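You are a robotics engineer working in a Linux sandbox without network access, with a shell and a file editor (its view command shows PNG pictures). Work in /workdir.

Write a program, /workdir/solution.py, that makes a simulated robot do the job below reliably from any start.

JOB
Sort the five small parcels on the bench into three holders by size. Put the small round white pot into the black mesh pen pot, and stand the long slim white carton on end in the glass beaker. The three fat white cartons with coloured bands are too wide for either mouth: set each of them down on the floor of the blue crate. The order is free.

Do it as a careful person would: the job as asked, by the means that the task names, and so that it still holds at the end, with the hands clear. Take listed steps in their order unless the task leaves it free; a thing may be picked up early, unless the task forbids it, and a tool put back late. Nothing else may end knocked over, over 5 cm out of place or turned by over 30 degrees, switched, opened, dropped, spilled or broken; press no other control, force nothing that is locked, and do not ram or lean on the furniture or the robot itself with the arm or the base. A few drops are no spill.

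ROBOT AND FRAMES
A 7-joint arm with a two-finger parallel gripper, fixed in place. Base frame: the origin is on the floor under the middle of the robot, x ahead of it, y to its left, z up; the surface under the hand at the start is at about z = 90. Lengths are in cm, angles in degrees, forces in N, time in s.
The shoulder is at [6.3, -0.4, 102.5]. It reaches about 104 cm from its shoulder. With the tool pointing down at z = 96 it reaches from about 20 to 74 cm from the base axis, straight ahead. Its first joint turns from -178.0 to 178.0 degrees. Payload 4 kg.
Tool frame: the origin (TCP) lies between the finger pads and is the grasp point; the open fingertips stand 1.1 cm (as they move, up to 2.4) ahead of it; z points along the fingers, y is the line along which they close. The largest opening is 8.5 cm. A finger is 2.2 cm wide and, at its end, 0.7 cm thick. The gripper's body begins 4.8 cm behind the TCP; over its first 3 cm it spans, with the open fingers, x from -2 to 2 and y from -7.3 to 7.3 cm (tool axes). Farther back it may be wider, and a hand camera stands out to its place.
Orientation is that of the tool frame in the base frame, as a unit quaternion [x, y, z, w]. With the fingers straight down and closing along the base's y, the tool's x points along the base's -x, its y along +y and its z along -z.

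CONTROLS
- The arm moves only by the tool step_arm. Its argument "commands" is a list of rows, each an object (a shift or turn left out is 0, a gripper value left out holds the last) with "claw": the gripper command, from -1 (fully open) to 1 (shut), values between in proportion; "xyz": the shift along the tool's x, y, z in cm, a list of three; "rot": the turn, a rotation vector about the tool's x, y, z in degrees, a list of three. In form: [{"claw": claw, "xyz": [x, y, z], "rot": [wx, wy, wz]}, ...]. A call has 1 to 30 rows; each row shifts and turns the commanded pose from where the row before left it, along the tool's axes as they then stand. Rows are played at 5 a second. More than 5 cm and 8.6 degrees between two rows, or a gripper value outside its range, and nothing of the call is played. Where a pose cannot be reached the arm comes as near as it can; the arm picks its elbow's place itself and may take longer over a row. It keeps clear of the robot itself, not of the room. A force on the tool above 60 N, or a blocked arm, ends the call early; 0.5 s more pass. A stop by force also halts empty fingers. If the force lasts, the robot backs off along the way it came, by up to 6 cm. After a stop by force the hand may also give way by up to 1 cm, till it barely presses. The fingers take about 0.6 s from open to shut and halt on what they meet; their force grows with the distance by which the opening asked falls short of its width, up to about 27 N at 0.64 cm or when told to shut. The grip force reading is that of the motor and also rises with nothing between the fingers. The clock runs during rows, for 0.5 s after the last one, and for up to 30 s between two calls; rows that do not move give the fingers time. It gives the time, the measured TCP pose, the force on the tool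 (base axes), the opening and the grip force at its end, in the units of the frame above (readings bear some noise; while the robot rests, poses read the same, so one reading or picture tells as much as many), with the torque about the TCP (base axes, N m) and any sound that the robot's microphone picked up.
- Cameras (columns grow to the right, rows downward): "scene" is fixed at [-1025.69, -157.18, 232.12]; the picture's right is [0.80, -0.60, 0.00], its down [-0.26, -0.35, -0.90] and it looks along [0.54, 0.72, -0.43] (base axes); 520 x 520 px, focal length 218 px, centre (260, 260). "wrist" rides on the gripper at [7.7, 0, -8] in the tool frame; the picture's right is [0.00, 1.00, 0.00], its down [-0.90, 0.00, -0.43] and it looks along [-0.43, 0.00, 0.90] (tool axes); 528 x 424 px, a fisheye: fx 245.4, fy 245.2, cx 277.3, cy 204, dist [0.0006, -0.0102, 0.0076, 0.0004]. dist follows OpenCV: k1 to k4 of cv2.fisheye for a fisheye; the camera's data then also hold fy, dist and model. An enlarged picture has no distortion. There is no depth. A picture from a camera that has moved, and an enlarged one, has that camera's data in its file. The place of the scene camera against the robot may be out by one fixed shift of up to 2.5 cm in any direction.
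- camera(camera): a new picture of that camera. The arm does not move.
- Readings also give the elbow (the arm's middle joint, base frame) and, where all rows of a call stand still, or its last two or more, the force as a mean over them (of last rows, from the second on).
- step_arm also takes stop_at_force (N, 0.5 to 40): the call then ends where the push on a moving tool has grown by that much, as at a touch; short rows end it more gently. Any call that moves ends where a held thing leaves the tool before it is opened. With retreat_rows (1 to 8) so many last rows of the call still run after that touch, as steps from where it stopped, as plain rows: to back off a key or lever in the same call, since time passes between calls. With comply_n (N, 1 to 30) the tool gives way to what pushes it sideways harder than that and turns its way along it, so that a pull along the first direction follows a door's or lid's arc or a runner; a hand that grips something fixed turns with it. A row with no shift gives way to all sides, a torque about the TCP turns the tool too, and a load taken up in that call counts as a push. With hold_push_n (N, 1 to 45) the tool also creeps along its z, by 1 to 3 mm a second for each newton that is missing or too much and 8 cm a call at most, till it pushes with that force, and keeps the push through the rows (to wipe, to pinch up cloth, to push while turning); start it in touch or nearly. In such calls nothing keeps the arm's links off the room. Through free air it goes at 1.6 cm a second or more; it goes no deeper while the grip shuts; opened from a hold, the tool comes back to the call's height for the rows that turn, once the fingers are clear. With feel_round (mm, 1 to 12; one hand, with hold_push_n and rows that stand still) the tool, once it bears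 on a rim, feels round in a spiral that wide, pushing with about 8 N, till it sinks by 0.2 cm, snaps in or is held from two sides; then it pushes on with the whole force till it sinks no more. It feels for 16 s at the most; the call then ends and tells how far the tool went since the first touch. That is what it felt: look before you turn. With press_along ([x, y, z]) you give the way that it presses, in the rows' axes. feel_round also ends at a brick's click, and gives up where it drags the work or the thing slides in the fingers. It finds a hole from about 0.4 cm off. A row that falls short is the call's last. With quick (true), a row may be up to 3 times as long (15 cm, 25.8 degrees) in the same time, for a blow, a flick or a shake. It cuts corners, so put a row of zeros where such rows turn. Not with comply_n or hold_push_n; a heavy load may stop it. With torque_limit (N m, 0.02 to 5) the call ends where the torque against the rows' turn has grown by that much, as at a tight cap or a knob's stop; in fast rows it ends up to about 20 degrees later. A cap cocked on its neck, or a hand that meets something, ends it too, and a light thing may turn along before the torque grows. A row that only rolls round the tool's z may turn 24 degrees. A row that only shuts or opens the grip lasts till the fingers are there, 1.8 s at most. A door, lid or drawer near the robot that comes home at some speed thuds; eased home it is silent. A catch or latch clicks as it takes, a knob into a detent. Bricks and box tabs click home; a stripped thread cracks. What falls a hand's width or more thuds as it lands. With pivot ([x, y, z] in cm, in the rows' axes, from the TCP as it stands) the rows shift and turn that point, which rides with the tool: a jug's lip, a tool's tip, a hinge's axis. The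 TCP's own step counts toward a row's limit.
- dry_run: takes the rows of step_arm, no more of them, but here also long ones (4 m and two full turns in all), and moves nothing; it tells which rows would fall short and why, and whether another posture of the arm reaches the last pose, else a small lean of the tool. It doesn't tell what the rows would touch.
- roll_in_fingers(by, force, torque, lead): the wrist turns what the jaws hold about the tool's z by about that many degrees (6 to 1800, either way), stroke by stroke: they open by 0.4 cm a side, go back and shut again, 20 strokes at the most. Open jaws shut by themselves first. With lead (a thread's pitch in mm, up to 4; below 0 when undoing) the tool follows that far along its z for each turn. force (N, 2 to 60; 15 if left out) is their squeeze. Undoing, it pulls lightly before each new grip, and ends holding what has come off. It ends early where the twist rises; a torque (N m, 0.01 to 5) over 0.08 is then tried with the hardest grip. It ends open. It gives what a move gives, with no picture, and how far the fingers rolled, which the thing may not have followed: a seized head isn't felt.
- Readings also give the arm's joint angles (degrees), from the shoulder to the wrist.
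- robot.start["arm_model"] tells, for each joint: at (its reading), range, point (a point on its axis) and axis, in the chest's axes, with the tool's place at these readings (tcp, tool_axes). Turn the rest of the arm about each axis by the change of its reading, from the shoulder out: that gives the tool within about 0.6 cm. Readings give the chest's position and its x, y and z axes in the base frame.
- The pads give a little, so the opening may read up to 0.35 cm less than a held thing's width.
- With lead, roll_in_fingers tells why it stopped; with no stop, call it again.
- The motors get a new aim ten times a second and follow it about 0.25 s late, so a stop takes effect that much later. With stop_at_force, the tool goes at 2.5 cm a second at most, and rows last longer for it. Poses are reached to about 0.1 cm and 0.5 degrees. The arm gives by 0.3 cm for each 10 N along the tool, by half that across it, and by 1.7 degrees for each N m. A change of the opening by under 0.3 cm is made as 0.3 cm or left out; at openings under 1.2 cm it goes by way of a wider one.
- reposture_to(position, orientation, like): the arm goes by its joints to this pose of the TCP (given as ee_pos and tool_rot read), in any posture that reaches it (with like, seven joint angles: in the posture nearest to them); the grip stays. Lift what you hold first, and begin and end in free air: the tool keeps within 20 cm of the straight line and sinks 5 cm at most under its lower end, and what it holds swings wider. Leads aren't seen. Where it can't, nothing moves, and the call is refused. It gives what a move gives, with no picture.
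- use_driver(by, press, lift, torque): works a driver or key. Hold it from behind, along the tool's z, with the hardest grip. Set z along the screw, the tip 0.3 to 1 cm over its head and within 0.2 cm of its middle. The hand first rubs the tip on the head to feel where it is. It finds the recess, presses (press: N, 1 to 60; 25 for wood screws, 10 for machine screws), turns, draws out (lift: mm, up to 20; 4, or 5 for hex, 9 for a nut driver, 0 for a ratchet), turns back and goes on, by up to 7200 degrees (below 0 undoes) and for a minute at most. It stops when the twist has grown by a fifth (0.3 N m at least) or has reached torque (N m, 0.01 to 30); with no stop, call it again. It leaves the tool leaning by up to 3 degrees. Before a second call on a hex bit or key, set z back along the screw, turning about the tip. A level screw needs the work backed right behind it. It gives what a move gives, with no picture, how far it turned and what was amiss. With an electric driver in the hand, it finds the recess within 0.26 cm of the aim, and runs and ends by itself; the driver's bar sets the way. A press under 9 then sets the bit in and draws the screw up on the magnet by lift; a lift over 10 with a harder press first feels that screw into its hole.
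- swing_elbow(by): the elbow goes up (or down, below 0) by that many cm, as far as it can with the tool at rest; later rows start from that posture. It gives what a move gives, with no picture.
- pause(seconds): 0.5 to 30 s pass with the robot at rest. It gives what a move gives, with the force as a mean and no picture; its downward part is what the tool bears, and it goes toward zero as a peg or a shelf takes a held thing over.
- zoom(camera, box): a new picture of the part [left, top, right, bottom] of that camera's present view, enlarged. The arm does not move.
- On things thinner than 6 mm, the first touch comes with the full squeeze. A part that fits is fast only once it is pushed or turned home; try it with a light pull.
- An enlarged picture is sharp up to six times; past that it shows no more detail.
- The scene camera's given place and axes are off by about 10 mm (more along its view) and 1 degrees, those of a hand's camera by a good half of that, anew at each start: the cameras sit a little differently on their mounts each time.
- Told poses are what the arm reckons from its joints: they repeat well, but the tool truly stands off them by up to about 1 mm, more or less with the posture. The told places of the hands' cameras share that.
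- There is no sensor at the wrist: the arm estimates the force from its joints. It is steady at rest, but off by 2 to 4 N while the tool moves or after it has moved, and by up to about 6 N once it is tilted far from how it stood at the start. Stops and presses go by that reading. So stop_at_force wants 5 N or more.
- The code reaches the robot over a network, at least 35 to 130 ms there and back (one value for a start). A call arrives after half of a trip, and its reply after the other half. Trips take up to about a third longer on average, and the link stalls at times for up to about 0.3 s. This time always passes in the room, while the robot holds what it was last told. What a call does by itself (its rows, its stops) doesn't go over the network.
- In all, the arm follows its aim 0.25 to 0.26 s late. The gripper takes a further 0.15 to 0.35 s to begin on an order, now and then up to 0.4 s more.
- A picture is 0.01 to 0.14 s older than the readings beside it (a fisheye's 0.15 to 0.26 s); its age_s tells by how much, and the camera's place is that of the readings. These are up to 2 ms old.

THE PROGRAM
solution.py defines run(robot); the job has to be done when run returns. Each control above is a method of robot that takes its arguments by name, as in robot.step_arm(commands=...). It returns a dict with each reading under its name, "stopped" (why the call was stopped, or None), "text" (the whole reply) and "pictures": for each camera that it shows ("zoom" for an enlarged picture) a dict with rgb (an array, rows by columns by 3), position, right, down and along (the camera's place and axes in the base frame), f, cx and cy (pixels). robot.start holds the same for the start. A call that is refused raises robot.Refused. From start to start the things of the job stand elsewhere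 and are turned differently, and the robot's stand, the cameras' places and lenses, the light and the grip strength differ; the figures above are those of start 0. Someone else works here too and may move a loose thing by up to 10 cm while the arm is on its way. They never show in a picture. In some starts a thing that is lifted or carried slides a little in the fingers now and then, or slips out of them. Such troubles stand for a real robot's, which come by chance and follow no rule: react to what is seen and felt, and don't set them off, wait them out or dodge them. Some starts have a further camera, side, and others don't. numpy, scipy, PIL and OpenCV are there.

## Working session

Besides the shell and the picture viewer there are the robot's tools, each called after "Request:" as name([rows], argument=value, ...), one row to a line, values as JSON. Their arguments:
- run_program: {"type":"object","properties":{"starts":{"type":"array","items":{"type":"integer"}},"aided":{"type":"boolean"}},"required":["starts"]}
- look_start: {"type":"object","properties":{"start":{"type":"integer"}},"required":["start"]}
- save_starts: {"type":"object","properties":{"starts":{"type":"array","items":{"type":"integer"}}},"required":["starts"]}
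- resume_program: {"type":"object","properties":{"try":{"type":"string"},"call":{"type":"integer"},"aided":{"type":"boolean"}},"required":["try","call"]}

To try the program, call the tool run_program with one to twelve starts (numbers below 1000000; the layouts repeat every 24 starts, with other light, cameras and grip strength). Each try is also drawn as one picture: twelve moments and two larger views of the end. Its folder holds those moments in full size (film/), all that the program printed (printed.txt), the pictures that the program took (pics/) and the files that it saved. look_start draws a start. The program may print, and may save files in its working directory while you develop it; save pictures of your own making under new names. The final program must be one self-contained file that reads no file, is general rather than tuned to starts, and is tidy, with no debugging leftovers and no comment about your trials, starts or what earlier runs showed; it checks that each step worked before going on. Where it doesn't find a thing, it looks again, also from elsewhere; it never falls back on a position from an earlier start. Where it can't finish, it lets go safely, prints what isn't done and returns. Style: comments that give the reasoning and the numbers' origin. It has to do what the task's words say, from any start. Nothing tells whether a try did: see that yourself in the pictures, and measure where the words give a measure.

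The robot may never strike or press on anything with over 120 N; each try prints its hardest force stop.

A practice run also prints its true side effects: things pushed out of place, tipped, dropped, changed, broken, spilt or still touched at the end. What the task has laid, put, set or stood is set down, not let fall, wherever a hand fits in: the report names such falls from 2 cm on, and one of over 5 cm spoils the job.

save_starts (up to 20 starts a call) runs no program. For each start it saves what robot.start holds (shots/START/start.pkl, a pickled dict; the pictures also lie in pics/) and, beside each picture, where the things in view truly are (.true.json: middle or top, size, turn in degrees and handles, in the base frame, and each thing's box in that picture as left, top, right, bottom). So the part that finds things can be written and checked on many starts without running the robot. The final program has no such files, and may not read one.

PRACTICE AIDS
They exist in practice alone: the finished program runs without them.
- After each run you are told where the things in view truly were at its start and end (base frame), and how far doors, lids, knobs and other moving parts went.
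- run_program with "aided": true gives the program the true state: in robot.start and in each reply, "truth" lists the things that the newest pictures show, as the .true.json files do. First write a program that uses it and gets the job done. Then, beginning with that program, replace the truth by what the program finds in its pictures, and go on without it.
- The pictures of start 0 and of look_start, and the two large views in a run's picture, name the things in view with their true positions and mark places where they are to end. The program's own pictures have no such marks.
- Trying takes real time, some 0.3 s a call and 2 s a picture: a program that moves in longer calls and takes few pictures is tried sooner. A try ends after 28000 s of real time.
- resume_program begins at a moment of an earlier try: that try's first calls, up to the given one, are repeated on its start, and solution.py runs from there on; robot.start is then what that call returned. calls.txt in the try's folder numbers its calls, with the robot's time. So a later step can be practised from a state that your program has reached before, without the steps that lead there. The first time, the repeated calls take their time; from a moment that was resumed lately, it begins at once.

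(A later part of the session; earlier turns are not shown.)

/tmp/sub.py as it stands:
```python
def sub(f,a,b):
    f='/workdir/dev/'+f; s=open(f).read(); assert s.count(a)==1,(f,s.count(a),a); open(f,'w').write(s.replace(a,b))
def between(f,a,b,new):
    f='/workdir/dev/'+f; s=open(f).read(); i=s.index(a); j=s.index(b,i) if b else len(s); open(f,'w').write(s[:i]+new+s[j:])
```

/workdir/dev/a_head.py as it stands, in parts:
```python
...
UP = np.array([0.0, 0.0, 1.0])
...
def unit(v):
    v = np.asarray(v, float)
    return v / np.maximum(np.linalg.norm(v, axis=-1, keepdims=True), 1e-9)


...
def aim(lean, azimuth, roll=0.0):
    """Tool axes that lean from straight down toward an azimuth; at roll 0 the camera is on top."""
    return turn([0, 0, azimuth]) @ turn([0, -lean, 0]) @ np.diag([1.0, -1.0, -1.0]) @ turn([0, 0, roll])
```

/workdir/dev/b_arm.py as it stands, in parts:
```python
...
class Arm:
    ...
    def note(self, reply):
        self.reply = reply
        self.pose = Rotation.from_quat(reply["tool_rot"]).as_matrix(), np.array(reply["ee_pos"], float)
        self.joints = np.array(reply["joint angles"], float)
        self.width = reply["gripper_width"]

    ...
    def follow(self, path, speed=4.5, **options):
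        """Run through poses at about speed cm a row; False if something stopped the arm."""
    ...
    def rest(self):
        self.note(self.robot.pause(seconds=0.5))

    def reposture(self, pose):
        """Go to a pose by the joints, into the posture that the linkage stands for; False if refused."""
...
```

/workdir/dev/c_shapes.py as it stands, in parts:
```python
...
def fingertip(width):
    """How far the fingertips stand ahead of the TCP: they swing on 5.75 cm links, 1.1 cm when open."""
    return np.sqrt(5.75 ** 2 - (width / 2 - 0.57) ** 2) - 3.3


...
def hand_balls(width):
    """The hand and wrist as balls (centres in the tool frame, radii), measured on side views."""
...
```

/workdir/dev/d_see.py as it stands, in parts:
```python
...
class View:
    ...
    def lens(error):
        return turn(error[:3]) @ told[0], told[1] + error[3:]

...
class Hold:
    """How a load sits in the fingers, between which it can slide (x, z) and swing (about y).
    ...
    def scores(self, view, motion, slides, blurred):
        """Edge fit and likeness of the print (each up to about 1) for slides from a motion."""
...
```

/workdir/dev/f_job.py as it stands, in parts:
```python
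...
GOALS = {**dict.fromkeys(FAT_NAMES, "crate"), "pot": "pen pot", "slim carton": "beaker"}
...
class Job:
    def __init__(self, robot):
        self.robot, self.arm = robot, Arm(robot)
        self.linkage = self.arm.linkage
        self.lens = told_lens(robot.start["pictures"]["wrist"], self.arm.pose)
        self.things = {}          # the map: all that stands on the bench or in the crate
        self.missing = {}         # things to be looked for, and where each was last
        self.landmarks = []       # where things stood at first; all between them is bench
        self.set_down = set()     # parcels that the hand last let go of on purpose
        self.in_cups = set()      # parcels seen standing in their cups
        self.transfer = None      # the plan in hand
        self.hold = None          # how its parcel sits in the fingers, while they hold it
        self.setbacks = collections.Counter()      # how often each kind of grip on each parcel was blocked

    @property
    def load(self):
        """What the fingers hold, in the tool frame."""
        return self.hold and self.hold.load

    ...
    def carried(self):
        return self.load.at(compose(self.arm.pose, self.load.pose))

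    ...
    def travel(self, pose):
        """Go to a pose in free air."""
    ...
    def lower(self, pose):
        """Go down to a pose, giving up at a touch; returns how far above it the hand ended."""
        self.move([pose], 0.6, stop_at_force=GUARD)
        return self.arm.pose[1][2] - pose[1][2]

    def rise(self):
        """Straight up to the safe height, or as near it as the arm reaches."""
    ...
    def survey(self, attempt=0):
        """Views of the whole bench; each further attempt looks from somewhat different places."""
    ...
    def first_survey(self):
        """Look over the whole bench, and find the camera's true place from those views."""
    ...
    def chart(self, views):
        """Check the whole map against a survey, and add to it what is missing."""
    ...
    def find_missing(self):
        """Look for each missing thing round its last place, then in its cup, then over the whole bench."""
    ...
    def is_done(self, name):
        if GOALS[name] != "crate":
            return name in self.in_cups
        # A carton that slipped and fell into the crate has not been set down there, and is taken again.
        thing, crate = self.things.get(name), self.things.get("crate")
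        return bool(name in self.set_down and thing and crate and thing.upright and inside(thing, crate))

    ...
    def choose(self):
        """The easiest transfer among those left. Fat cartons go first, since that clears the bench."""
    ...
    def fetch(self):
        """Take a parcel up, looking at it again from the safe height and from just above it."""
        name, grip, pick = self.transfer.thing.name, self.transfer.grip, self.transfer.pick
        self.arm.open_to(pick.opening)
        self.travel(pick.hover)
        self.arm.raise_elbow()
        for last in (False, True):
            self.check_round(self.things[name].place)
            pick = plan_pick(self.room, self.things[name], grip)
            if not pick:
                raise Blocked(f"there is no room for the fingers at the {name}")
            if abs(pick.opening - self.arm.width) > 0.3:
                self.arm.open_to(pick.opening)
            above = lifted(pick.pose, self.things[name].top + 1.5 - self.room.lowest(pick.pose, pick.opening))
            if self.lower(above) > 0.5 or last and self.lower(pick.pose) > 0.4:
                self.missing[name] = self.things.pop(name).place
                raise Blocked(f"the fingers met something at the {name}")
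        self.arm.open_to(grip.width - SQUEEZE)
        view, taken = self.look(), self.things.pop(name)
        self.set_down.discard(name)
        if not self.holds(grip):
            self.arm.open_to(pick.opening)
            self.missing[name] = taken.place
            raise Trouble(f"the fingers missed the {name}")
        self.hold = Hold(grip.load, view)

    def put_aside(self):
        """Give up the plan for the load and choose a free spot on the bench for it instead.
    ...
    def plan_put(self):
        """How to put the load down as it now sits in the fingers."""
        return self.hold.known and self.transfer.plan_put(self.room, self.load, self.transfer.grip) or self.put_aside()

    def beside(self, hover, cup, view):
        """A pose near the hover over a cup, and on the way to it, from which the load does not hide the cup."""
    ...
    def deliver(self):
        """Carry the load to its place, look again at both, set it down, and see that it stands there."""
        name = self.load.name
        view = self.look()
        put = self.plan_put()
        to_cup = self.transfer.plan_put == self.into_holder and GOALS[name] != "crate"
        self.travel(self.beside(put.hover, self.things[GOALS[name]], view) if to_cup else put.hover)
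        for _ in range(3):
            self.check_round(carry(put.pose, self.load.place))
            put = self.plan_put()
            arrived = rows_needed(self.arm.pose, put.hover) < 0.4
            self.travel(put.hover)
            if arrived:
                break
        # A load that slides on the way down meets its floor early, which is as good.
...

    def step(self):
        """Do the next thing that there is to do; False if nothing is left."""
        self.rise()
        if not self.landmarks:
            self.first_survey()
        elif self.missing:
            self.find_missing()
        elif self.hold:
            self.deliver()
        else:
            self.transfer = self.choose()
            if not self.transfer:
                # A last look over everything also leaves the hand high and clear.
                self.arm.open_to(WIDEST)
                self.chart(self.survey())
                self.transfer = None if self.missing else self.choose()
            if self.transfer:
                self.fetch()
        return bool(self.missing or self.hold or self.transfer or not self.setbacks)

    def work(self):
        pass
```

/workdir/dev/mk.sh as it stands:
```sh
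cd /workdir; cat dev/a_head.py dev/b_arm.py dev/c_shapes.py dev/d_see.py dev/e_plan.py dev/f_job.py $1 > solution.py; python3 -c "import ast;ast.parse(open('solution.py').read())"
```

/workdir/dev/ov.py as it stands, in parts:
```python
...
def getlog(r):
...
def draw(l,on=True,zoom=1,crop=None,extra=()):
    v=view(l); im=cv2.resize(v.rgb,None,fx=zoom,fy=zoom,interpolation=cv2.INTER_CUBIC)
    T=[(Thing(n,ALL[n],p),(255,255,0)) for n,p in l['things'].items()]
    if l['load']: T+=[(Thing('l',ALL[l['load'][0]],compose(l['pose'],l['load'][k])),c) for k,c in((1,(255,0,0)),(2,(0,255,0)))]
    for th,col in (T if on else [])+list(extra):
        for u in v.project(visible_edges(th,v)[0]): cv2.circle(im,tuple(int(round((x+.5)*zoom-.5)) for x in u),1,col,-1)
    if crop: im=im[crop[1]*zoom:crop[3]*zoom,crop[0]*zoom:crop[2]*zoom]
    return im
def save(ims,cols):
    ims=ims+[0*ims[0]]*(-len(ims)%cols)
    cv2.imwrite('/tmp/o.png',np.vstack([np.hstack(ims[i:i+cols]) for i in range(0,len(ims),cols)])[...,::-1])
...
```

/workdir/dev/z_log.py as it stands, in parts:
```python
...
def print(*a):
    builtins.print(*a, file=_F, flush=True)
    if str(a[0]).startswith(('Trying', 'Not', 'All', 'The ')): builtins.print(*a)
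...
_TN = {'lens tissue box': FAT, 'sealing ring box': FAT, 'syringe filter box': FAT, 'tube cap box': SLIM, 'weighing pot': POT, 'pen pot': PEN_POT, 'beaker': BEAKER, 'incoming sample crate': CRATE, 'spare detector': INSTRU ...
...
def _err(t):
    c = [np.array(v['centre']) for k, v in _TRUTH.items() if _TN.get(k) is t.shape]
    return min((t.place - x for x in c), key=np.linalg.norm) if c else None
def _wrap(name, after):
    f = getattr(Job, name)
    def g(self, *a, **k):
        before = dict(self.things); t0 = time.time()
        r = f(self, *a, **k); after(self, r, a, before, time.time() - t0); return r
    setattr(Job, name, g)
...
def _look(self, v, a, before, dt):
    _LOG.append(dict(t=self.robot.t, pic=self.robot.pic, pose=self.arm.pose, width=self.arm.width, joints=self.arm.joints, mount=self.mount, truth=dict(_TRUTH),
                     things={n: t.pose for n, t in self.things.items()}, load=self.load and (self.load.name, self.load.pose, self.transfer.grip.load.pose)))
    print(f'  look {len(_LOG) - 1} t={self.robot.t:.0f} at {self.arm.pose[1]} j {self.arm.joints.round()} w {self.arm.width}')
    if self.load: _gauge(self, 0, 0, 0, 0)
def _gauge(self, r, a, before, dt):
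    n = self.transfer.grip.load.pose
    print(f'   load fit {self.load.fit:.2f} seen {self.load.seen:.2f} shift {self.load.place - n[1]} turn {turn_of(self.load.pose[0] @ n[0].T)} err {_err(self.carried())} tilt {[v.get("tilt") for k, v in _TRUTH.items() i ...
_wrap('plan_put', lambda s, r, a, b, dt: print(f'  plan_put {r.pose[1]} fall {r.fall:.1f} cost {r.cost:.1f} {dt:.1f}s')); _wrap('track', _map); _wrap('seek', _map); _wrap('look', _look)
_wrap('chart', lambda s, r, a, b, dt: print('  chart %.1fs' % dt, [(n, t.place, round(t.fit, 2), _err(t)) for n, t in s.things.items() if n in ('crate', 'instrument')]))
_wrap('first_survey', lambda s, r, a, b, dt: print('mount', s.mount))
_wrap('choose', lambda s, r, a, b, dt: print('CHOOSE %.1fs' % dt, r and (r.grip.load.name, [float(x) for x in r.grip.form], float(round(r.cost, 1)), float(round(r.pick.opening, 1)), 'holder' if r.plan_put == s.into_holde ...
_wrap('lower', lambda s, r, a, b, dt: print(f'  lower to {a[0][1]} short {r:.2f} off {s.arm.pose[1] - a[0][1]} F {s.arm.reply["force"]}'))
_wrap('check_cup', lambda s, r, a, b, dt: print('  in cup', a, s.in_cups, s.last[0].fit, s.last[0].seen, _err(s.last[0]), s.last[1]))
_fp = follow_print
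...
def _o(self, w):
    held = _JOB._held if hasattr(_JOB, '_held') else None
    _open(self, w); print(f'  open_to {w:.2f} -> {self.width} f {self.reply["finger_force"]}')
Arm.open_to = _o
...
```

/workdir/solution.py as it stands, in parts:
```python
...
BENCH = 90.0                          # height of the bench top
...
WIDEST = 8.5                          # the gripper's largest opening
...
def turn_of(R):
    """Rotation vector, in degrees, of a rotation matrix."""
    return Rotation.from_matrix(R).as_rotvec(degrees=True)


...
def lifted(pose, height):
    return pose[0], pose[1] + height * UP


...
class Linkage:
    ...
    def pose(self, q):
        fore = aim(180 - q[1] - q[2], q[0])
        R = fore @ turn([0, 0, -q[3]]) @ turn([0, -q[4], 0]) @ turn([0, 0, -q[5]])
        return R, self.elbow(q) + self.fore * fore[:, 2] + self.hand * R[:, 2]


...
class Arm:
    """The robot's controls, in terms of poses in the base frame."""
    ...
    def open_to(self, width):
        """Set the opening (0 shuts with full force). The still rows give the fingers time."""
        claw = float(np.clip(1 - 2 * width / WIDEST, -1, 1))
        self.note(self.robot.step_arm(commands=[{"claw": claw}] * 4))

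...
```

```bash
cd /workdir && python3 - <<'E'
exec(open('/tmp/sub.py').read())
f='f_job.py'
between(f,'    def step(self):',None,'''    def work(self):
        checked = False
        for _ in range(80):       # an untroubled job takes 13 rounds
            try:
                self.rise()
                if not self.landmarks:
                    self.first_survey()
                elif self.missing:
                    self.find_missing()
                elif self.hold:
                    self.deliver()
                elif transfer := self.choose():
                    self.transfer, checked = transfer, False
                    self.fetch()
                elif checked:
                    return
                else:
                    # A last look over everything also leaves the hand high and clear.
                    self.arm.open_to(WIDEST)
                    self.chart(self.survey())
                    checked = True
            except (Trouble, self.robot.Refused) as trouble:
                print(f"Trying again: {trouble}.")
                if isinstance(trouble, Blocked) and self.transfer:
                    self.setbacks[self.transfer.thing.name, self.transfer.grip.form] += 1
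                    self.blocks += 1

    def let_go(self):
        """Leave the hand empty and clear: a load goes down by touch, on a free spot if there is a way to one."""
        failures = Trouble, self.robot.Refused
        if self.hold:
            with contextlib.suppress(*failures):
                self.travel(self.put_aside().hover)
        if self.hold:
            with contextlib.suppress(*failures):
                self.lower(lifted(self.arm.pose, BENCH - self.carried().bottom))
            self.hold = None
            self.arm.open_to(self.arm.width + 1.4)
        with contextlib.suppress(*failures):
            self.rise()


def run(robot):
    job = Job(robot)
    try:
        job.work()
    finally:
        job.let_go()
        left = [name for name in GOALS if not job.is_done(name)]
        print("Not done: " + ", ".join(left) if left else "All five parcels are sorted.")
''')
sub(f,'''        self.setbacks = collections.Counter()      # how often each kind of grip on each parcel was blocked
''','''        self.blocks = 0           # how often the hand was blocked since the fingers last closed ...
        self.setbacks = collections.Counter()      # ... and in all, for each parcel and kind of grip
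''')
sub(f,'''        self.hold = Hold(grip.load, view)
''','''        self.hold, self.blocks = Hold(grip.load, view), 0
''')
sub(f,'''        return self.hold.known and self.transfer.plan_put(self.room, self.load, self.transfer.grip) or self.put_aside()
''','''        as_planned = self.hold.known and self.blocks < 2
        return as_planned and self.transfer.plan_put(self.room, self.load, self.transfer.grip) or self.put_aside()
''')
sub(f,'''        to_cup = self.transfer.plan_put == self.into_holder and GOALS[name] != "crate"
        self.travel(self.beside(put.hover, self.things[GOALS[name]], view) if to_cup else put.hover)''','''        self.travel(self.beside(put.hover, self.things[GOALS[name]], view) if put.fall else put.hover)''')
f='z_log.py'
sub(f,"mount=self.mount","lens=self.lens")
sub(f,"load=self.load and (self.load.name, self.load.pose, self.transfer.grip.load.pose)","load=self.load and (self.load.name, self.load.pose, self.transfer.grip.load.pose)")
between(f,"    n = self.transfer.grip.load.pose\n","_wrap('plan_put'",'''    c = self.carried()
    print(f'   load like {_LIKE[0]:.2f} known {self.hold.known} motion {self.hold.motion} err {_err(c)} tilt {np.degrees(np.arccos(c.pose[0][2, 2].clip(-1, 1))):.0f} {[v.get("tilt") for k, v in _TRUTH.items() if _TN.get(k) is self.load.shape]}')
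_LIKE = [0]
_hu = Hold.update
def _hu2(self, view):
    _hu(self, view); _LIKE[0] = self.scores(view, self.motion, np.zeros((1, 2)), False)[1][0]
Hold.update = _hu2
''')
sub(f,"print('mount', s.mount)","print('lens', s.lens[1], turn_of(s.lens[0]))")
between(f,"_wrap('check_cup'","_open = ","""_wrap('check_cup', lambda s, r, a, b, dt: print('  in cup', a, s.in_cups))
_wrap('put_aside', lambda s, r, a, b, dt: print('  PUT ASIDE', s.hold.known, s.blocks))
_re = Arm.raise_elbow
def _re2(self):
    j = self.joints.round(); p = self.pose[1]; _re(self)
    if abs(j[2]) > 15: print('  elbow', j, '->', self.joints.round(), self.pose[1] - p)
Arm.raise_elbow = _re2
""")
sub(f,"    held = _JOB._held if hasattr(_JOB, '_held') else None\n","")
E
sh dev/mk.sh dev/z_log.py; python3 -m pyflakes solution.py 2>&1 | head; df -h /workdir | tail -1; du -sh runs
```

```text
python3.13: No module named pyflakes
/dev/vda        252G  2.3G   79G   3% /
855M	runs
```

Request:
run_program(starts=[4,5,6,7,12,15,19,21], aided=true)

```text
start 4: the program ran to its end; ended at 292 s after 183 calls; force stops 0; side effects: none; picture: runs/013_start4/film.png
truly, at the start (base frame, cm): weighing pot middle [65.0, -8.2, 92.6], turned -178.0 degrees; pen pot middle [85.1, 5.2, 94.9], turned 53.0 degrees; tube cap box middle [25.0, -23.8, 92.0], turned -16.0 degrees; beaker middle [81.7, -7.6, 95.5], turned -106.0 degrees; sealing ring box middle [54.1, 9.4, 94.2], turned 122.0 degrees; incoming sample crate top [38.0, 38.7, 90.5], turned 0.0 degrees; lens tissue box middle [24.0, 8.7, 94.2], turned 118.0 degrees; syringe filter box middle [43.0, -6.8, 94.2], turned 51.0 degrees; incoming sample crate middle [38.0, 38.7, 93.5], turned -90.0 degrees
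truly, at the end (base frame, cm): weighing pot middle [85.9, 5.3, 93.0], turned -163.0 degrees; pen pot middle [85.2, 5.3, 94.9], turned 53.0 degrees; tube cap box middle [82.0, -7.7, 95.4], turned 79.0 degrees; beaker middle [81.7, -7.6, 95.5], turned -106.0 degrees; sealing ring box middle [31.9, 38.3, 94.7], turned -90.0 degrees; incoming sample crate top [38.0, 38.7, 90.5], turned 0.0 degrees; lens tissue box middle [43.9, 28.2, 94.7], turned -180.0 degrees; syringe filter box middle [31.9, 49.7, 94.7], turned 90.0 degrees
Trying again: the third fat carton is not where it was.
All five parcels are sorted.

start 5: the program crashed; ended at 201 s after 135 calls; force stops 0; side effects: pack tipped; pack is still touched; picture: runs/013_start5/film.png
truly, at the start (base frame, cm): weighing pot middle [54.9, 5.8, 92.6], turned 46.0 degrees; pen pot middle [85.7, 2.4, 94.9], turned -157.0 degrees; tube cap box middle [55.4, -8.0, 92.0], turned -65.0 degrees; beaker middle [70.9, 3.3, 95.5], turned -37.0 degrees; sealing ring box middle [47.7, 26.3, 94.2], turned -124.0 degrees; incoming sample crate top [43.0, 51.7, 90.5], turned 0.0 degrees; lens tissue box middle [32.6, 19.2, 94.2], turned -152.0 degrees; syringe filter box middle [34.4, -1.7, 94.2], turned 47.0 degrees; incoming sample crate middle [43.0, 51.7, 93.5], turned -90.0 degrees
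truly, at the end (base frame, cm): weighing pot middle [54.9, 5.8, 92.6], turned 46.0 degrees; pen pot middle [85.7, 2.4, 94.9], turned -157.0 degrees; tube cap box middle [55.4, -8.0, 92.0], turned -65.0 degrees; beaker middle [70.9, 3.3, 95.5], turned -37.0 degrees; sealing ring box middle [47.5, 40.7, 106.0], turned 0.0 degrees; incoming sample crate top [43.0, 51.7, 90.5], turned 0.0 degrees; lens tissue box middle [37.3, 52.1, 94.7], turned -90.0 degrees; syringe filter box middle [37.2, 40.8, 94.7], turned 91.0 degrees; incoming sample crate middle [43.0, 51.7, 93.5], turned -90.0 degrees; spare detector middle [81.8, 50.0, 105.0], turned -90.0 degrees
Trying again: the second fat carton slipped out.
Trying again: the second fat carton met something on its way down.
Trying again: the second fat carton met something on its way down.
Traceback (most recent call last):
  File "solution.py", line 1568, in run
    job.work()
    ~~~~~~~~^^
  File "solution.py", line 1533, in work
    self.deliver()
    ~~~~~~~~~~~~^^
  File "solution.py", line 1495, in deliver
    put = self.plan_put()
  File "solution.py", line 1609, in g
    r = f(self, *a, **k); after(self, r, a, before, time.time() - t0); return r
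  File "solution.py", line 1478, in plan_put
    return as_planned and self.transfer.plan_put(self.room, self.load, self.transfer.grip) or self.put_aside()
                                                                                              ~~~~~~~~~~~~~~^^
  File "solution.py", line 1609, in g
    r = f(self, *a, **k); after(self, r, a, before, time.time() - t0); return r
  File "solution.py", line 1468, in put_aside
    for stance in [grip.stance] * self.hold.known + [self.transfer.thing.pose[0]]:
                  ~~~~~~~~~~~~~~^~~~~~~~~~~~~~~~~
TypeError: can't multiply sequence by non-int of type 'numpy.bool'

During handling of the above exception, another exception occurred:

Traceback (most recent call last):
  File "solution.py", line 1652, in run
    try: _run(spy)
         ~~~~^^^^^
  File "solution.py", line 1570, in run
    job.let_go()
    ~~~~~~~~~~^^
  File "solution.py", line 1555, in let_go
    self.travel(self.put_aside().hover)
                ~~~~~~~~~~~~~~^^
  File "solution.py", line 1609, in g
    r = f(self, *a, **k); after(self, r, a, before, time.time() - t0); return r
  File "solution.py", line 1468, in put_aside
    for stance in [grip.stance] * self.hold.known + [self.transfer.thing.pose[0]]:
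                  ~~~~~~~~~~~~~~^~~~~~~~~~~~~~~~~
TypeError: can't multiply sequence by non-int of type 'numpy.bool'

start 6: the program ran to its end; ended at 271 s after 177 calls; force stops 0; side effects: none; picture: runs/013_start6/film.png
truly, at the start (base frame, cm): weighing pot middle [49.1, 38.8, 92.6], turned 3.0 degrees; pen pot middle [59.1, 21.7, 94.9], turned -127.0 degrees; tube cap box middle [36.0, -3.8, 92.0], turned 62.0 degrees; beaker middle [69.2, -5.6, 95.5], turned 12.0 degrees; sealing ring box middle [61.1, 38.0, 94.2], turned -57.0 degrees; incoming sample crate top [48.0, 62.6, 90.5], turned 0.0 degrees; lens tissue box middle [32.2, 22.7, 94.2], turned -89.0 degrees; syringe filter box middle [43.8, 22.7, 94.2], turned -87.0 degrees
truly, at the end (base frame, cm): weighing pot middle [59.2, 21.6, 93.0], turned -25.0 degrees; pen pot middle [59.1, 21.6, 94.9], turned -127.0 degrees; tube cap box middle [69.3, -4.9, 95.4], turned 173.0 degrees; beaker middle [69.2, -5.6, 95.5], turned 12.0 degrees; sealing ring box middle [54.0, 51.8, 94.7], turned -45.0 degrees; incoming sample crate top [48.0, 62.6, 90.5], turned 0.0 degrees; lens tissue box middle [42.4, 51.7, 94.7], turned -89.0 degrees; syringe filter box middle [42.3, 62.4, 94.7], turned -90.0 degrees
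All five parcels are sorted.

start 7: the program ran to its end; ended at 274 s after 173 calls; force stops 0; side effects: none; picture: runs/013_start7/film.png
truly, at the start (base frame, cm): weighing pot middle [44.5, -3.3, 92.6], turned 43.0 degrees; pen pot middle [68.3, 9.5, 94.9], turned -49.0 degrees; tube cap box middle [63.8, -8.9, 92.0], turned -33.0 degrees; beaker middle [87.1, -17.6, 95.5], turned -23.0 degrees; sealing ring box middle [41.6, 7.4, 94.2], turned -97.0 degrees; incoming sample crate top [43.8, 35.0, 90.5], turned 0.0 degrees; lens tissue box middle [29.6, 9.8, 94.2], turned 124.0 degrees; syringe filter box middle [28.7, -10.6, 94.2], turned 124.0 degrees
truly, at the end (base frame, cm): weighing pot middle [68.2, 9.7, 93.0], turned 56.0 degrees; pen pot middle [68.3, 9.5, 94.9], turned -49.0 degrees; tube cap box middle [87.5, -17.6, 95.4], turned 79.0 degrees; beaker middle [87.1, -17.6, 95.5], turned -23.0 degrees; sealing ring box middle [38.0, 24.2, 94.7], turned -179.0 degrees; incoming sample crate top [43.8, 35.0, 90.5], turned 0.0 degrees; lens tissue box middle [37.9, 35.6, 94.7], turned -90.0 degrees; syringe filter box middle [38.4, 45.9, 94.7], turned -90.0 degrees
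All five parcels are sorted.

start 12: the program ran to its end; ended at 388 s after 261 calls; force stops 0; side effects: pack tipped; picture: runs/013_start12/film.png
truly, at the start (base frame, cm): weighing pot middle [76.4, -0.3, 92.6], turned -17.0 degrees; pen pot middle [88.0, 1.6, 94.9], turned -154.0 degrees; tube cap box middle [68.9, 4.7, 92.0], turned -179.0 degrees; beaker middle [74.4, -11.7, 95.5], turned 42.0 degrees; sealing ring box middle [58.8, 20.6, 94.2], turned -28.0 degrees; incoming sample crate top [52.0, 45.0, 90.5], turned 0.0 degrees; lens tissue box middle [34.3, 18.3, 94.2], turned 9.0 degrees; syringe filter box middle [35.7, -3.8, 94.2], turned -28.0 degrees; incoming sample crate middle [52.0, 45.0, 93.5], turned -90.0 degrees
truly, at the end (base frame, cm): weighing pot middle [88.6, 1.5, 93.0], turned -14.0 degrees; pen pot middle [88.0, 1.6, 94.9], turned -153.0 degrees; tube cap box middle [74.4, -12.4, 95.4], turned -97.0 degrees; beaker middle [74.4, -11.7, 95.5], turned 42.0 degrees; sealing ring box middle [60.4, 40.1, 94.5], turned 69.0 degrees; incoming sample crate top [52.0, 45.0, 90.5], turned 0.0 degrees; lens tissue box middle [46.3, 45.2, 94.7], turned 89.0 degrees; syringe filter box middle [46.2, 34.1, 94.7], turned -1.0 degrees
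Trying again: the second fat carton slipped out.
Trying again: the second fat carton slipped out.
Trying again: the slim carton slipped out.
Not done: second fat carton

start 15: the program ran to its end; ended at 361 s after 225 calls; force stops 0; side effects: none; picture: runs/013_start15/film.png
truly, at the start (base frame, cm): weighing pot middle [57.3, -7.3, 92.6], turned 88.0 degrees; pen pot middle [65.6, 23.6, 94.9], turned -166.0 degrees; tube cap box middle [43.4, -0.6, 92.0], turned -92.0 degrees; beaker middle [46.7, -9.8, 95.5], turned 168.0 degrees; sealing ring box middle [53.9, 20.1, 94.2], turned -39.0 degrees; incoming sample crate top [42.7, 50.0, 90.5], turned 0.0 degrees; lens tissue box middle [39.6, 23.2, 94.2], turned -141.0 degrees; syringe filter box middle [47.1, 7.8, 94.2], turned -10.0 degrees
truly, at the end (base frame, cm): weighing pot middle [65.9, 23.7, 93.0], turned 119.0 degrees; pen pot middle [65.6, 23.6, 94.9], turned -166.0 degrees; tube cap box middle [46.7, -9.9, 95.4], turned 150.0 degrees; beaker middle [46.7, -9.8, 95.5], turned 168.0 degrees; sealing ring box middle [48.5, 39.5, 94.7], turned 0.0 degrees; incoming sample crate top [42.7, 50.0, 90.5], turned 0.0 degrees; lens tissue box middle [36.6, 50.1, 94.7], turned -90.0 degrees; syringe filter box middle [36.4, 39.3, 94.7], turned 90.0 degrees
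Trying again: the third fat carton slipped out.
All five parcels are sorted.

start 19: the program ran to its end; ended at 285 s after 181 calls; force stops 0; side effects: none; picture: runs/013_start19/film.png
truly, at the start (base frame, cm): weighing pot middle [41.1, 2.9, 92.6], turned 13.0 degrees; pen pot middle [65.6, 1.2, 94.9], turned -6.0 degrees; tube cap box middle [41.4, -8.3, 92.0], turned 156.0 degrees; beaker middle [84.9, 2.6, 95.5], turned -59.0 degrees; sealing ring box middle [53.7, 17.2, 94.2], turned -97.0 degrees; incoming sample crate top [38.0, 49.7, 90.5], turned 0.0 degrees; lens tissue box middle [40.7, 11.5, 94.2], turned 2.0 degrees; syringe filter box middle [44.4, 21.7, 94.2], turned 100.0 degrees
truly, at the end (base frame, cm): weighing pot middle [65.7, 1.2, 93.0], turned 10.0 degrees; pen pot middle [65.6, 1.2, 94.9], turned -6.0 degrees; tube cap box middle [84.3, 2.6, 95.4], turned 88.0 degrees; beaker middle [84.9, 2.6, 95.5], turned -59.0 degrees; sealing ring box middle [43.5, 39.0, 94.7], turned 91.0 degrees; incoming sample crate top [38.0, 49.7, 90.5], turned 0.0 degrees; lens tissue box middle [32.2, 49.7, 94.7], turned 90.0 degrees; syringe filter box middle [32.0, 39.0, 94.7], turned 90.0 degrees
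Trying again: the second fat carton is not where it was.
All five parcels are sorted.

start 21: the program ran to its end; ended at 273 s after 182 calls; force stops 0; side effects: none; picture: runs/013_start21/film.png
truly, at the start (base frame, cm): weighing pot middle [55.3, -5.4, 92.6], turned -27.0 degrees; pen pot middle [83.5, 10.7, 94.9], turned -129.0 degrees; tube cap box middle [39.8, 0.3, 92.0], turned 128.0 degrees; beaker middle [83.4, -3.2, 95.5], turned -48.0 degrees; lab stand middle [-1024.3, 19.2, 115.0], turned -31.0 degrees; sealing ring box middle [49.9, 15.0, 94.2], turned -120.0 degrees; incoming sample crate top [46.6, 40.0, 90.5], turned 0.0 degrees; lens tissue box middle [32.1, 11.4, 94.2], turned -103.0 degrees; syringe filter box middle [45.3, -12.6, 94.2], turned 100.0 degrees
truly, at the end (base frame, cm): weighing pot middle [83.8, 11.5, 93.0], turned -16.0 degrees; pen pot middle [83.3, 10.6, 94.9], turned -129.0 degrees; tube cap box middle [83.1, -3.1, 95.4], turned 90.0 degrees; beaker middle [83.4, -3.2, 95.5], turned -48.0 degrees; lab stand middle [-1024.3, 19.2, 115.0], turned -31.0 degrees; sealing ring box middle [41.2, 50.9, 94.7], turned -90.0 degrees; lens tissue box middle [40.8, 40.1, 94.7], turned -91.0 degrees; syringe filter box middle [40.8, 29.2, 94.7], turned 179.0 degrees
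Trying again: the first fat carton is not where it was.
All five parcels are sorted.
```

```bash
cd /workdir && grep -n "slipped" runs/013_start5/trace.txt | head -2; awk '/slipped/{f=1} f' runs/013_start5/trace.txt | cut -c1-210 | head -60; grep -B8 "slipped" runs/013_start5/trace.txt | cut -c1-210
```

```text
58:Trying again: the second fat carton slipped out.
Trying again: the second fat carton slipped out.
  open_to 8.50 -> 8.48 f 0.1
  look 18 t=108 at [ 25.77  40.2  112.78] j [ 32.   2. -33.  95.   2.  58.  -2.] w 8.48
  look 19 t=111 at [ 42.5   45.51 112.85] j [ 34.  21. -26.  72.  14.  64. -10.] w 8.48
  look 20 t=114 at [ 40.75  28.27 112.74] j [ 17.   1. -22.  96.   1.  58.  -1.] w 8.48
   crate: [42.91 51.46 93.45] fit 0.81 seen 2.6 err [-0.09 -0.24 -0.05] up [0. 0. 1.]
   third fat carton: [37.16 52.04 94.75] fit 1.06 seen 3.0 err [-0.14 -0.06  0.05] up [0. 0. 1.]
   second fat carton: [42.39 25.46 94.  ] fit 0.78 seen 2.3 err [-0.11 -0.04  0.  ] up [-1.  0.  0.]
CHOOSE 0.0s ('first fat carton', [0.0, 0.0, 0.0, 3.6, 6.0, 4.2], 0.7, 8.4, 'holder')
  open_to 8.40 -> 8.48 f 0.0
  look 21 t=122 at [ 34.22  -1.64 103.86] j [ -4.  -2.  -0. 110.   0.  72.  50.] w 8.48
   first fat carton: [34.3  -1.71 94.25] fit 0.95 seen 1.0 err [-0.1  -0.01  0.05] up [0. 0. 1.]
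  lower to [ 34.3   -1.71 101.22] short -0.05 off [-0.06 -0.02 -0.05] F [0.0, 0.9, 3.8]
  look 22 t=125 at [ 34.24  -1.73 101.19] j [ -4.  -1.  -0. 114.   0.  67.  50.] w 8.48
   first fat carton: [34.21 -1.77 94.25] fit 0.89 seen 1.0 err [-0.19 -0.07  0.05] up [0. 0. 1.]
  lower to [ 34.21  -1.77 101.22] short -0.03 off [ 0.03  0.04 -0.03] F [-0.2, 0.6, 3.9]
  lower to [34.21 -1.77 96.81] short 0.01 off [-0.04 -0.05  0.01] F [-1.0, 1.1, 2.3]
  open_to 5.45 -> 6.0 f 21.3
  look 23 t=132 at [34.2  -1.79 96.85] j [ -4.   2.  -0. 120.  -0.  58.  51.] w 6.0
  look 24 t=136 at [ 34.22  -1.78 109.32] j [ -4.  -4.   0. 102.  -0.  82.  50.] w 6.0
   load like 1.00 known True motion [0. 0. 0.] err [-0.17 -0.07  0.06] tilt 0 [90, 0, 0]
  plan_put [37.1  40.67 97.31] fall 0.0 cost 0.0 0.0s
  look 25 t=140 at [ 37.1   40.67 109.26] j [ 41.  30. -22.  60.  11.  92.  30.] w 6.0
   load like 0.98 known True motion [ 0.03 -0.03  0.  ] err [-0.   -0.2   0.03] tilt 0 [90, 0, 0]
   third fat carton: [37.28 52.08 94.75] fit 1.21 seen 0.8 err [-0.02 -0.02  0.05] up [0. 0. 1.]
  plan_put [37.1  40.64 97.28] fall 0.0 cost 0.0 0.0s
  lower to [37.1  40.64 97.28] short 0.05 off [ 0.1  -0.01  0.05] F [-0.3, -0.3, 0.9]
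  open_to 7.40 -> 7.4 f 0.1
  look 26 t=152 at [ 37.15  40.63 104.09] j [ 40.  30. -22.  69.  11.  83.  30.] w 7.4
   first fat carton: [37.14 40.72 94.75] fit 1.09 seen 1.0 err [-0.06 -0.08  0.05] up [0. 0. 1.]
CHOOSE 0.0s ('second fat carton', [55.0, 0.0, -1.0, 3.0, 6.0, 4.2], 4.2, 8.4, 'holder')
  open_to 8.40 -> 8.4 f 0.1
  look 27 t=158 at [ 43.06  27.66 101.04] j [ 43.  47. -11.  54.  23. 113.  26.] w 8.4
   second fat carton: [42.48 25.31 94.  ] fit 0.58 seen 1.0 err [-0.02 -0.19  0.  ] up [-1.  0.  0.]
  lower to [ 43.03  27.59 101.02] short 0.04 off [0.01 0.09 0.04] F [-0.6, 2.0, 0.7]
  look 28 t=160 at [ 43.05  27.67 101.04] j [ 43.  46. -11.  54.  23. 112.  26.] w 8.4
   second fat carton: [42.48 25.31 94.  ] fit 0.63 seen 1.0 err [-0.02 -0.19  0.  ] up [-1.  0.  0.]
  lower to [ 43.02  27.59 101.02] short -0.05 off [-0.01 -0.01 -0.05] F [-1.2, 2.1, 1.4]
  lower to [43.02 27.59 96.57] short 0.04 off [-0.02 -0.04  0.04] F [-0.2, 1.6, 3.0]
  open_to 5.45 -> 5.92 f 17.5
  look 29 t=167 at [43.   27.58 96.67] j [ 42.  48. -11.  60.  23. 106.  24.] w 5.92
  look 30 t=170 at [ 42.98  27.59 101.02] j [ 43.  46. -11.  55.  23. 112.  26.] w 5.92
   load like 0.82 known True motion [-0.76 -0.07 56.25] err [ 0.27  1.2  -0.12] tilt 34 [90, 0, 0]
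  plan_put [47.93 40.66 97.53] fall 0.0 cost 0.1 0.0s
  look 31 t=177 at [ 47.93  40.63 109.54] j [ 43.  42.  -2.  35.   0. 104. -44.] w 5.92
   load like 0.83 known True motion [-0.63 -0.07 55.5 ] err [ 1.12 -0.08  0.53] tilt 1 [124, 0, 0]
   crate: [42.98 51.29 93.45] fit 0.87 seen 0.6 err [-0.02 -0.41 -0.05] up [0. 0. 1.]
  plan_put [47.85 40.49 97.55] fall 0.0 cost 0.1 0.0s
      STOP step_arm stopped in row 21: the force on the tool changed by as much as was asked; the commanded pose now lies on the row's line, as far along as the tool got [47.83, 40.57, 99.53] [-1.5, 1.7, 1.0] 5
  lower to [47.85 40.49 97.55] short 1.97 off [-0.14 -0.    1.97] F [-0.9, 1.9, 0.9]
Trying again: the second fat carton met something on its way down.
  look 32 t=188 at [ 47.75  40.53 109.59] j [ 43.  41.  -2.  38.   0. 102. -44.] w 5.92
   load like 0.85 known True motion [-0.57 -0.07 54.  ] err [1.18 0.04 0.55] tilt 2 [123, 0, 0]
  plan_put [47.76 40.49 97.56] fall 0.0 cost 0.1 0.0s
  look 33 t=190 at [ 47.8   40.52 109.55] j [ 44.  40.  -1.  39.   1. 100. -45.] w 5.92
   load like 0.86 known True motion [-0.42 -0.28 52.5 ] err [1.3  0.   0.71] tilt 2 [124, 0, 0]
   crate: [42.81 51.39 93.45] fit 0.90 seen 0.6 err [-0.19 -0.31 -0.05] up [0. 0. 1.]
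  plan_put [47.51 40.63 97.36] fall 0.0 cost 0.1 0.0s
      STOP step_arm stopped in row 20: the force on the tool changed by as much as was asked; the commanded pose now lies on the row's line, as far along as the tool got [47.66, 40.62, 99.61] [-0.7, 2.6, 3.1] 5
  lower to [47.51 40.63 97.36] short 2.25 off [0.15 0.   2.25] F [-0.6, 2.7, 2.9]
  lower to [ 47.57  26.27 101.22] short -0.07 off [ 0.03 -0.05 -0.07] F [-0.5, 2.8, 1.7]
  lower to [47.57 26.27 96.81] short 0.01 off [ 0.05 -0.05  0.01] F [-0.7, 0.8, 2.1]
  open_to 5.45 -> 5.92 f 15.3
  look 16 t=96 at [47.62 26.22 96.86] j [ 17.  31. -24.  83.  13.  70.  13.] w 5.92
  look 17 t=100 at [ 47.63  26.26 109.32] j [ 18.  27. -24.  65.  11.  90.  15.] w 5.92
   load like 1.00 known True motion [0. 0. 0.] err [-0.08 -0.04  0.06] tilt 0 [0, 0, 0]
  plan_put [37.14 40.6  97.31] fall 0.0 cost 0.0 0.0s
      STOP step_arm stopped in row 7: the held thing left the tool; the commanded pose is now the measured one [38.08, 39.54, 109.28] [0.1, 0.5, 1.9] 5.47
Trying again: the second fat carton slipped out.
```

```bash
cd /workdir && grep -n -E "CHOOSE|slipped|TRUTH|gone|Trying|Not done" runs/013_start12/trace.txt | cut -c1-200; grep -h "elbow" runs/013_*/trace.txt | cut -c1-170 | head -8
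```

```text
18:CHOOSE 0.1s ('third fat carton', [0.0, 0.0, 0.0, 3.6, 6.0, 4.2], 0.7, 8.4, 'holder')
40:CHOOSE 0.0s ('first fat carton', [0.0, 0.0, 0.0, 3.6, 6.0, 4.2], 0.7, 8.4, 'holder')
62:CHOOSE 0.0s ('second fat carton', [0.0, 0.0, 0.0, 3.6, 6.0, 4.2], 0.8, 8.4, 'holder')
80:Trying again: the second fat carton slipped out.
87:CHOOSE 0.1s ('second fat carton', [45.0, 0.0, -0.0, 3.0, 8.0, 4.2], 5.5, 8.5, 'holder')
98:      TRUTH sealing ring box [60.1, 17.3, 93.0] 11.0 -> [59.9, 17.4, 93.0] 11.0 [90.0, 96.0]
105:Trying again: the second fat carton slipped out.
114:CHOOSE 0.8s ('pot', [35.0, 0.0, 0.5, 0.7190659200138492, 3.5, 2.6], 9.2, 5.9, 'holder')
146:      TRUTH weighing pot [88.6, 1.5, 96.4] -16.0 -> [88.6, 1.5, 93.0] -14.0 [90.4, 95.7]
151:CHOOSE 0.9s ('slim carton', [0.0, 0.0, 0.0, 2.6, 4.0, 2.0], 0.9, 6.4, 'bench')
173:CHOOSE 0.4s ('slim carton', [45.0, 0.0, 0.5, 1.6, 4.0, 5.0], 7.3, 6.4, 'holder')
189:Trying again: the slim carton slipped out.
195:CHOOSE 0.4s ('slim carton', [45.0, 0.0, 0.5, 1.6, 4.0, 5.0], 7.0, 6.4, 'holder')
216:      TRUTH tube cap box [74.4, -12.3, 97.9] -100.0 -> [74.4, -12.4, 95.4] -97.0 [90.4, 100.4]
221:CHOOSE 0.5s None
237:CHOOSE 0.5s None
238:Not done: second fat carton
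  elbow [ 10.   6. -25. 103.   2.  72. -26.] -> [ 10.   6. -25. 102.   3.  72. -26.] [ 0.02  0.04 -0.01]
  elbow [-13.  33. -22.  74.  19.  40. -13.] -> [-4. 31. -6. 75.  5. 39. -3.] [0.1  0.03 0.08]
  elbow [  0.  50. -16.  31.  12. 100.  83.] -> [  0.  50. -16.  31.  12. 100.  83.] [0.   0.   0.08]
  elbow [  51.   50.   40.   58.   18.   98. -108.] -> [  51.   49.   38.   58.   19.   98. -109.] [-0.05  0.03  0.04]
  elbow [  4.  10. -16.  98.   3.  73. -19.] -> [  4.  10. -16.  98.   3.  73. -19.] [0.09 0.01 0.08]
  elbow [  1.  24. -42.  84.  16.  78.  56.] -> [  7.  22. -32.  84.  12.  77.  60.] [ 0.    0.06 -0.06]
  elbow [  5.  10. -34.  99.   6.  72.  60.] -> [  5.  10. -34.  99.   6.  73.  60.] [ 0.04  0.04 -0.02]
  elbow [ 26.  26.  24.  76. -11.  80. -60.] -> [ 26.  26.  24.  76. -10.  80. -60.] [ 0.03 -0.04  0.04]
```

```bash
cd /workdir && export OMP_NUM_THREADS=1 OPENBLAS_NUM_THREADS=1 && sed -n '80,114p' runs/013_start12/trace.txt | cut -c1-190; python3 - <<'E'
exec(open('/workdir/dev/ov.py').read().split("if __name__")[0])
a=getlog('013_start5'); b=getlog('013_start12')
print(a[30]['truth']['sealing ring box'])
save([draw(a[i],True,1,(100,40,450,400)) for i in (29,30,31)]+[draw(b[i],True,1,(100,40,450,400)) for i in (30,31,32)],3)
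E
```

```text
Trying again: the second fat carton slipped out.
  open_to 8.50 -> 8.51 f 0.1
  look 24 t=143 at [ 44.84  32.25 112.53] j [ 15.  10. -30.  87.   8.  59.  -6.] w 8.51
  look 25 t=146 at [ 62.45  30.88 112.64] j [ 17.  30. -23.  59.  15.  68.  -8.] w 8.51
  look 26 t=149 at [ 54.14  15.48 112.5 ] j [  0.  10. -21.  87.   5.  59.  -4.] w 8.51
   third fat carton: [46.11 34.02 94.75] fit 0.97 seen 2.4 err [-0.09 -0.08  0.05] up [0. 0. 1.]
   second fat carton: [60.09 17.18 93.  ] fit 0.92 seen 2.6 err [-0.01 -0.12  0.  ] up [0. 1. 0.]
CHOOSE 0.1s ('second fat carton', [45.0, 0.0, -0.0, 3.0, 8.0, 4.2], 5.5, 8.5, 'holder')
  open_to 8.50 -> 8.51 f 0.1
  look 27 t=157 at [ 60.51  15.04 104.01] j [-12.  43. -12.  61. -35.  88. -72.] w 8.51
   crate: [52.3  45.28 93.45] fit 0.82 seen 0.8 err [ 0.3   0.28 -0.05] up [0. 0. 1.]
   second fat carton: [60.06 17.19 93.  ] fit 0.92 seen 1.0 err [-0.04 -0.11  0.  ] up [0. 1. 0.]
  lower to [60.47 15.05 99.06] short 0.07 off [ 0.   -0.06  0.07] F [0.5, -0.9, -1.8]
  look 28 t=162 at [60.47 14.99 99.11] j [-12.  46. -12.  66. -35.  83. -68.] w 8.51
   crate: [52.4  45.3  93.45] fit 0.91 seen 0.6 err [ 0.4   0.3  -0.05] up [0. 0. 1.]
   second fat carton: [59.91 17.34 93.  ] fit 0.82 seen 1.0 err [-0.19  0.04  0.  ] up [0. 1. 0.]
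  lower to [60.32 15.2  99.06] short -0.05 off [-0.03  0.03 -0.05] F [1.3, -2.0, -2.5]
  lower to [60.32 15.2  93.93] short -0.02 off [-0.06  0.03 -0.02] F [-0.3, 2.1, -1.2]
      TRUTH sealing ring box [60.1, 17.3, 93.0] 11.0 -> [59.9, 17.4, 93.0] 11.0 [90.0, 96.0]
  open_to 7.45 -> 7.89 f 13.6
  look 29 t=168 at [60.25 15.2  94.08] j [-12.  48. -12.  70. -35.  78. -63.] w 7.89
  look 30 t=172 at [ 60.35  15.15 106.27] j [-11.  42. -12.  58. -36.  92. -74.] w 7.89
   load like 0.99 known True motion [0.06 0.03 1.5 ] err [-0.06 -0.04  0.03] tilt 88 [90, 0, 0]
  plan_put [57.22 45.17 96.92] fall 0.0 cost 0.6 0.0s
      STOP step_arm stopped in row 13: the held thing left the tool; the commanded pose is now the measured one [59.41, 34.33, 109.23] [1.4, 1.4, -0.1] 7.47
Trying again: the second fat carton slipped out.
  open_to 8.50 -> 8.49 f 0.1
  look 31 t=184 at [ 48.27  38.73 112.53] j [ 19.  21. -35.  75.  18.  63. -12.] w 8.49
  look 32 t=188 at [ 61.83  35.96 113.32] j [ 26.  44. -28.  29.  22.  94.  -7.] w 8.49
  look 33 t=191 at [ 58.83  22.45 112.65] j [  2.  21. -32.  74.  16.  64. -11.] w 8.49
   crate: [52.02 44.92 93.45] fit 0.86 seen 2.8 err [ 0.02 -0.08 -0.05] up [0. 0. 1.]
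   third fat carton: [46.19 34.09 94.75] fit 0.87 seen 2.4 err [-0.01 -0.01  0.05] up [0. 0. 1.]
   first fat carton: [46.22 45.15 94.75] fit 0.95 seen 2.5 err [-0.08 -0.05  0.05] up [0. 0. 1.]
   second fat carton: [60.48 40.01 94.5 ] fit 1.01 seen 3.0 err [ 0.08 -0.09  0.  ] up [-1.  0.  0.]
CHOOSE 0.8s ('pot', [35.0, 0.0, 0.5, 0.7190659200138492, 3.5, 2.6], 9.2, 5.9, 'holder')
{'name': 'sealing ring box', 'centre': [42.5, 25.5, 98.4], 'size': [8.0, 6.0, 8.5], 'yaw': -133.0, 'tilt': 90, 'foot_top_z': [94.4, 102.4]}
```

View /tmp/o.png

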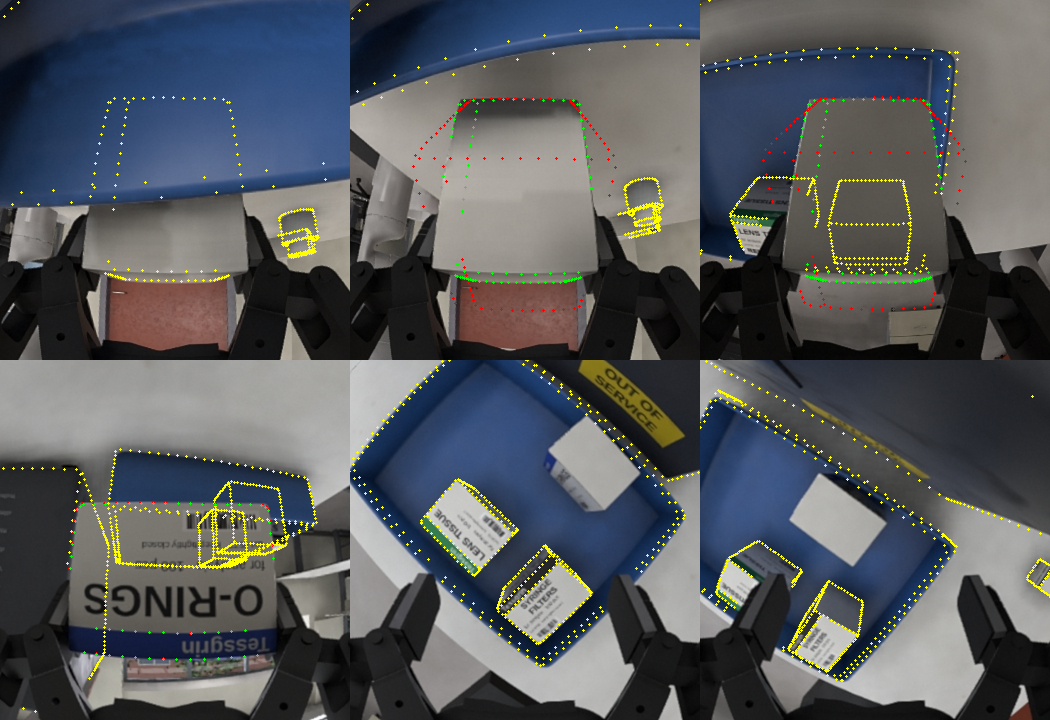

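```bash
cd /workdir && grep -n -E "19[0-9]\.[0-9]" runs/013_start12/calls.txt | head -8 | cut -c1-160; python3 - <<'E'
exec(open('/workdir/dev/ov.py').read().split("if __name__")[0])
b=getlog('013_start12'); print(b[34]['things']); print(b[34]['truth']['sealing ring box'])
c,r=hand_balls(0.0); print(fingertip(0), fingertip(2),fingertip(3))
E
cat > dev/p6.py <<'E'

def run(robot):
    arm = Arm(robot)
    def T(tag):
        arm.rest(); o = robot.camera(camera='wrist')
        print(tag, arm.pose[1], arm.reply['force'], [(t['centre'], t['yaw'], t['tilt']) for t in o['truth'] if t['name'] in ('sealing ring box', 'incoming sample crate') and 'centre' in t])
        return next(t for t in o['truth'] if t['name'] == 'sealing ring box')
    t = T('start')
    arm.open_to(2.0)
    for push, d, lean in ((5, (-4, 0, 0), 20), (5, (0, 5, 0), 20), (8, (0, -5, 0), 20), (3, (0, 4, 0), 20)):
        R = aim(lean, 0, 180)
        d = np.array(d, float)
        tip = np.array([*t['centre'][:2], t['foot_top_z'][1] + 1.1 * np.sin(np.radians(lean))]) - 1.2 * unit(d)
        pose = R, tip - fingertip(2.0) * R[:, 2]
        if arm.joints[6] ** 2 < 60 ** 2: arm.reposture(lifted(pose, 12))
        arm.follow([lifted(pose, 5)]); arm.follow([lifted(pose, 0.2)], 0.6, stop_at_force=10)
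        arm.note(robot.step_arm(commands=[{}] * 3, hold_push_n=push, press_along=(R.T @ -UP).tolist()))
        T('pressed')
        arm.follow([(R, arm.pose[1] + d)], 0.5, hold_push_n=push, press_along=(R.T @ -UP).tolist())
        print(arm.reply['stopped']); T('dragged')
        arm.follow([lifted(arm.pose, 5)], 1.5)
        t = T('lifted')
E
cat dev/a_head.py dev/b_arm.py dev/c_shapes.py dev/p6.py > solution.py
```

```text
126:126 190.6 s pause
127:127 190.7 s camera
128:128 195.3 s step_arm
129:129 197.9 s step_arm
130:130 199.2 s swing_elbow
{'instrument': (array([[ 1.  , -0.01,  0.  ],
       [ 0.01,  1.  ,  0.  ],
       [ 0.  ,  0.  ,  1.  ]]), array([ 86.85,  50.02, 105.5 ])), 'crate': (array([[ 1.,  0.,  0.],
       [-0.,  1.,  0.],
       [ 0.,  0.,  1.]]), array([52.02, 44.92, 93.45])), 'pen pot': (array([[1., 0., 0.],
       [0., 1., 0.],
       [0., 0., 1.]]), array([88.18,  1.42, 94.9 ])), 'beaker': (array([[1., 0., 0.],
       [0., 1., 0.],
       [0., 0., 1.]]), array([ 74.58, -11.96,  95.5 ])), 'slim carton': (array([[-1.  ,  0.03,  0.  ],
       [-0.03, -1.  ,  0.  ],
       [ 0.  ,  0.  ,  1.  ]]), array([68.91,  4.55, 92.  ])), 'pot': (array([[1., 0., 0.],
       [0., 1., 0.],
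       [0., 0., 1.]]), array([76.42, -0.42, 92.62])), 'third fat carton': (array([[ 1.  ,  0.01,  0.  ],
       [-0.01,  1.  ,  0.  ],
       [ 0.  ,  0.  ,  1.  ]]), array([46.19, 34.09, 94.75])), 'first fat carton': (array([[ 0., -1.,  0.],
       [ 1.,  0.,  0.],
       [ 0.,  0.,  1.]]), array([46.22, 45.15, 94.75])), 'second fat carton': (array([[ 0.  , -1.  ,  0.06],
       [ 0.  ,  0.06,  1.  ],
       [-1.  ,  0.  ,  0.  ]]), array([60.48, 40.01, 94.5 ]))}
{'name': 'sealing ring box', 'centre': [60.4, 40.1, 94.5], 'size': [8.0, 6.0, 8.5], 'yaw': 69.0, 'tilt': 90, 'foot_top_z': [90.5, 98.5]}
2.4216780755299405 2.4338991968816472 2.3742929074907657
```

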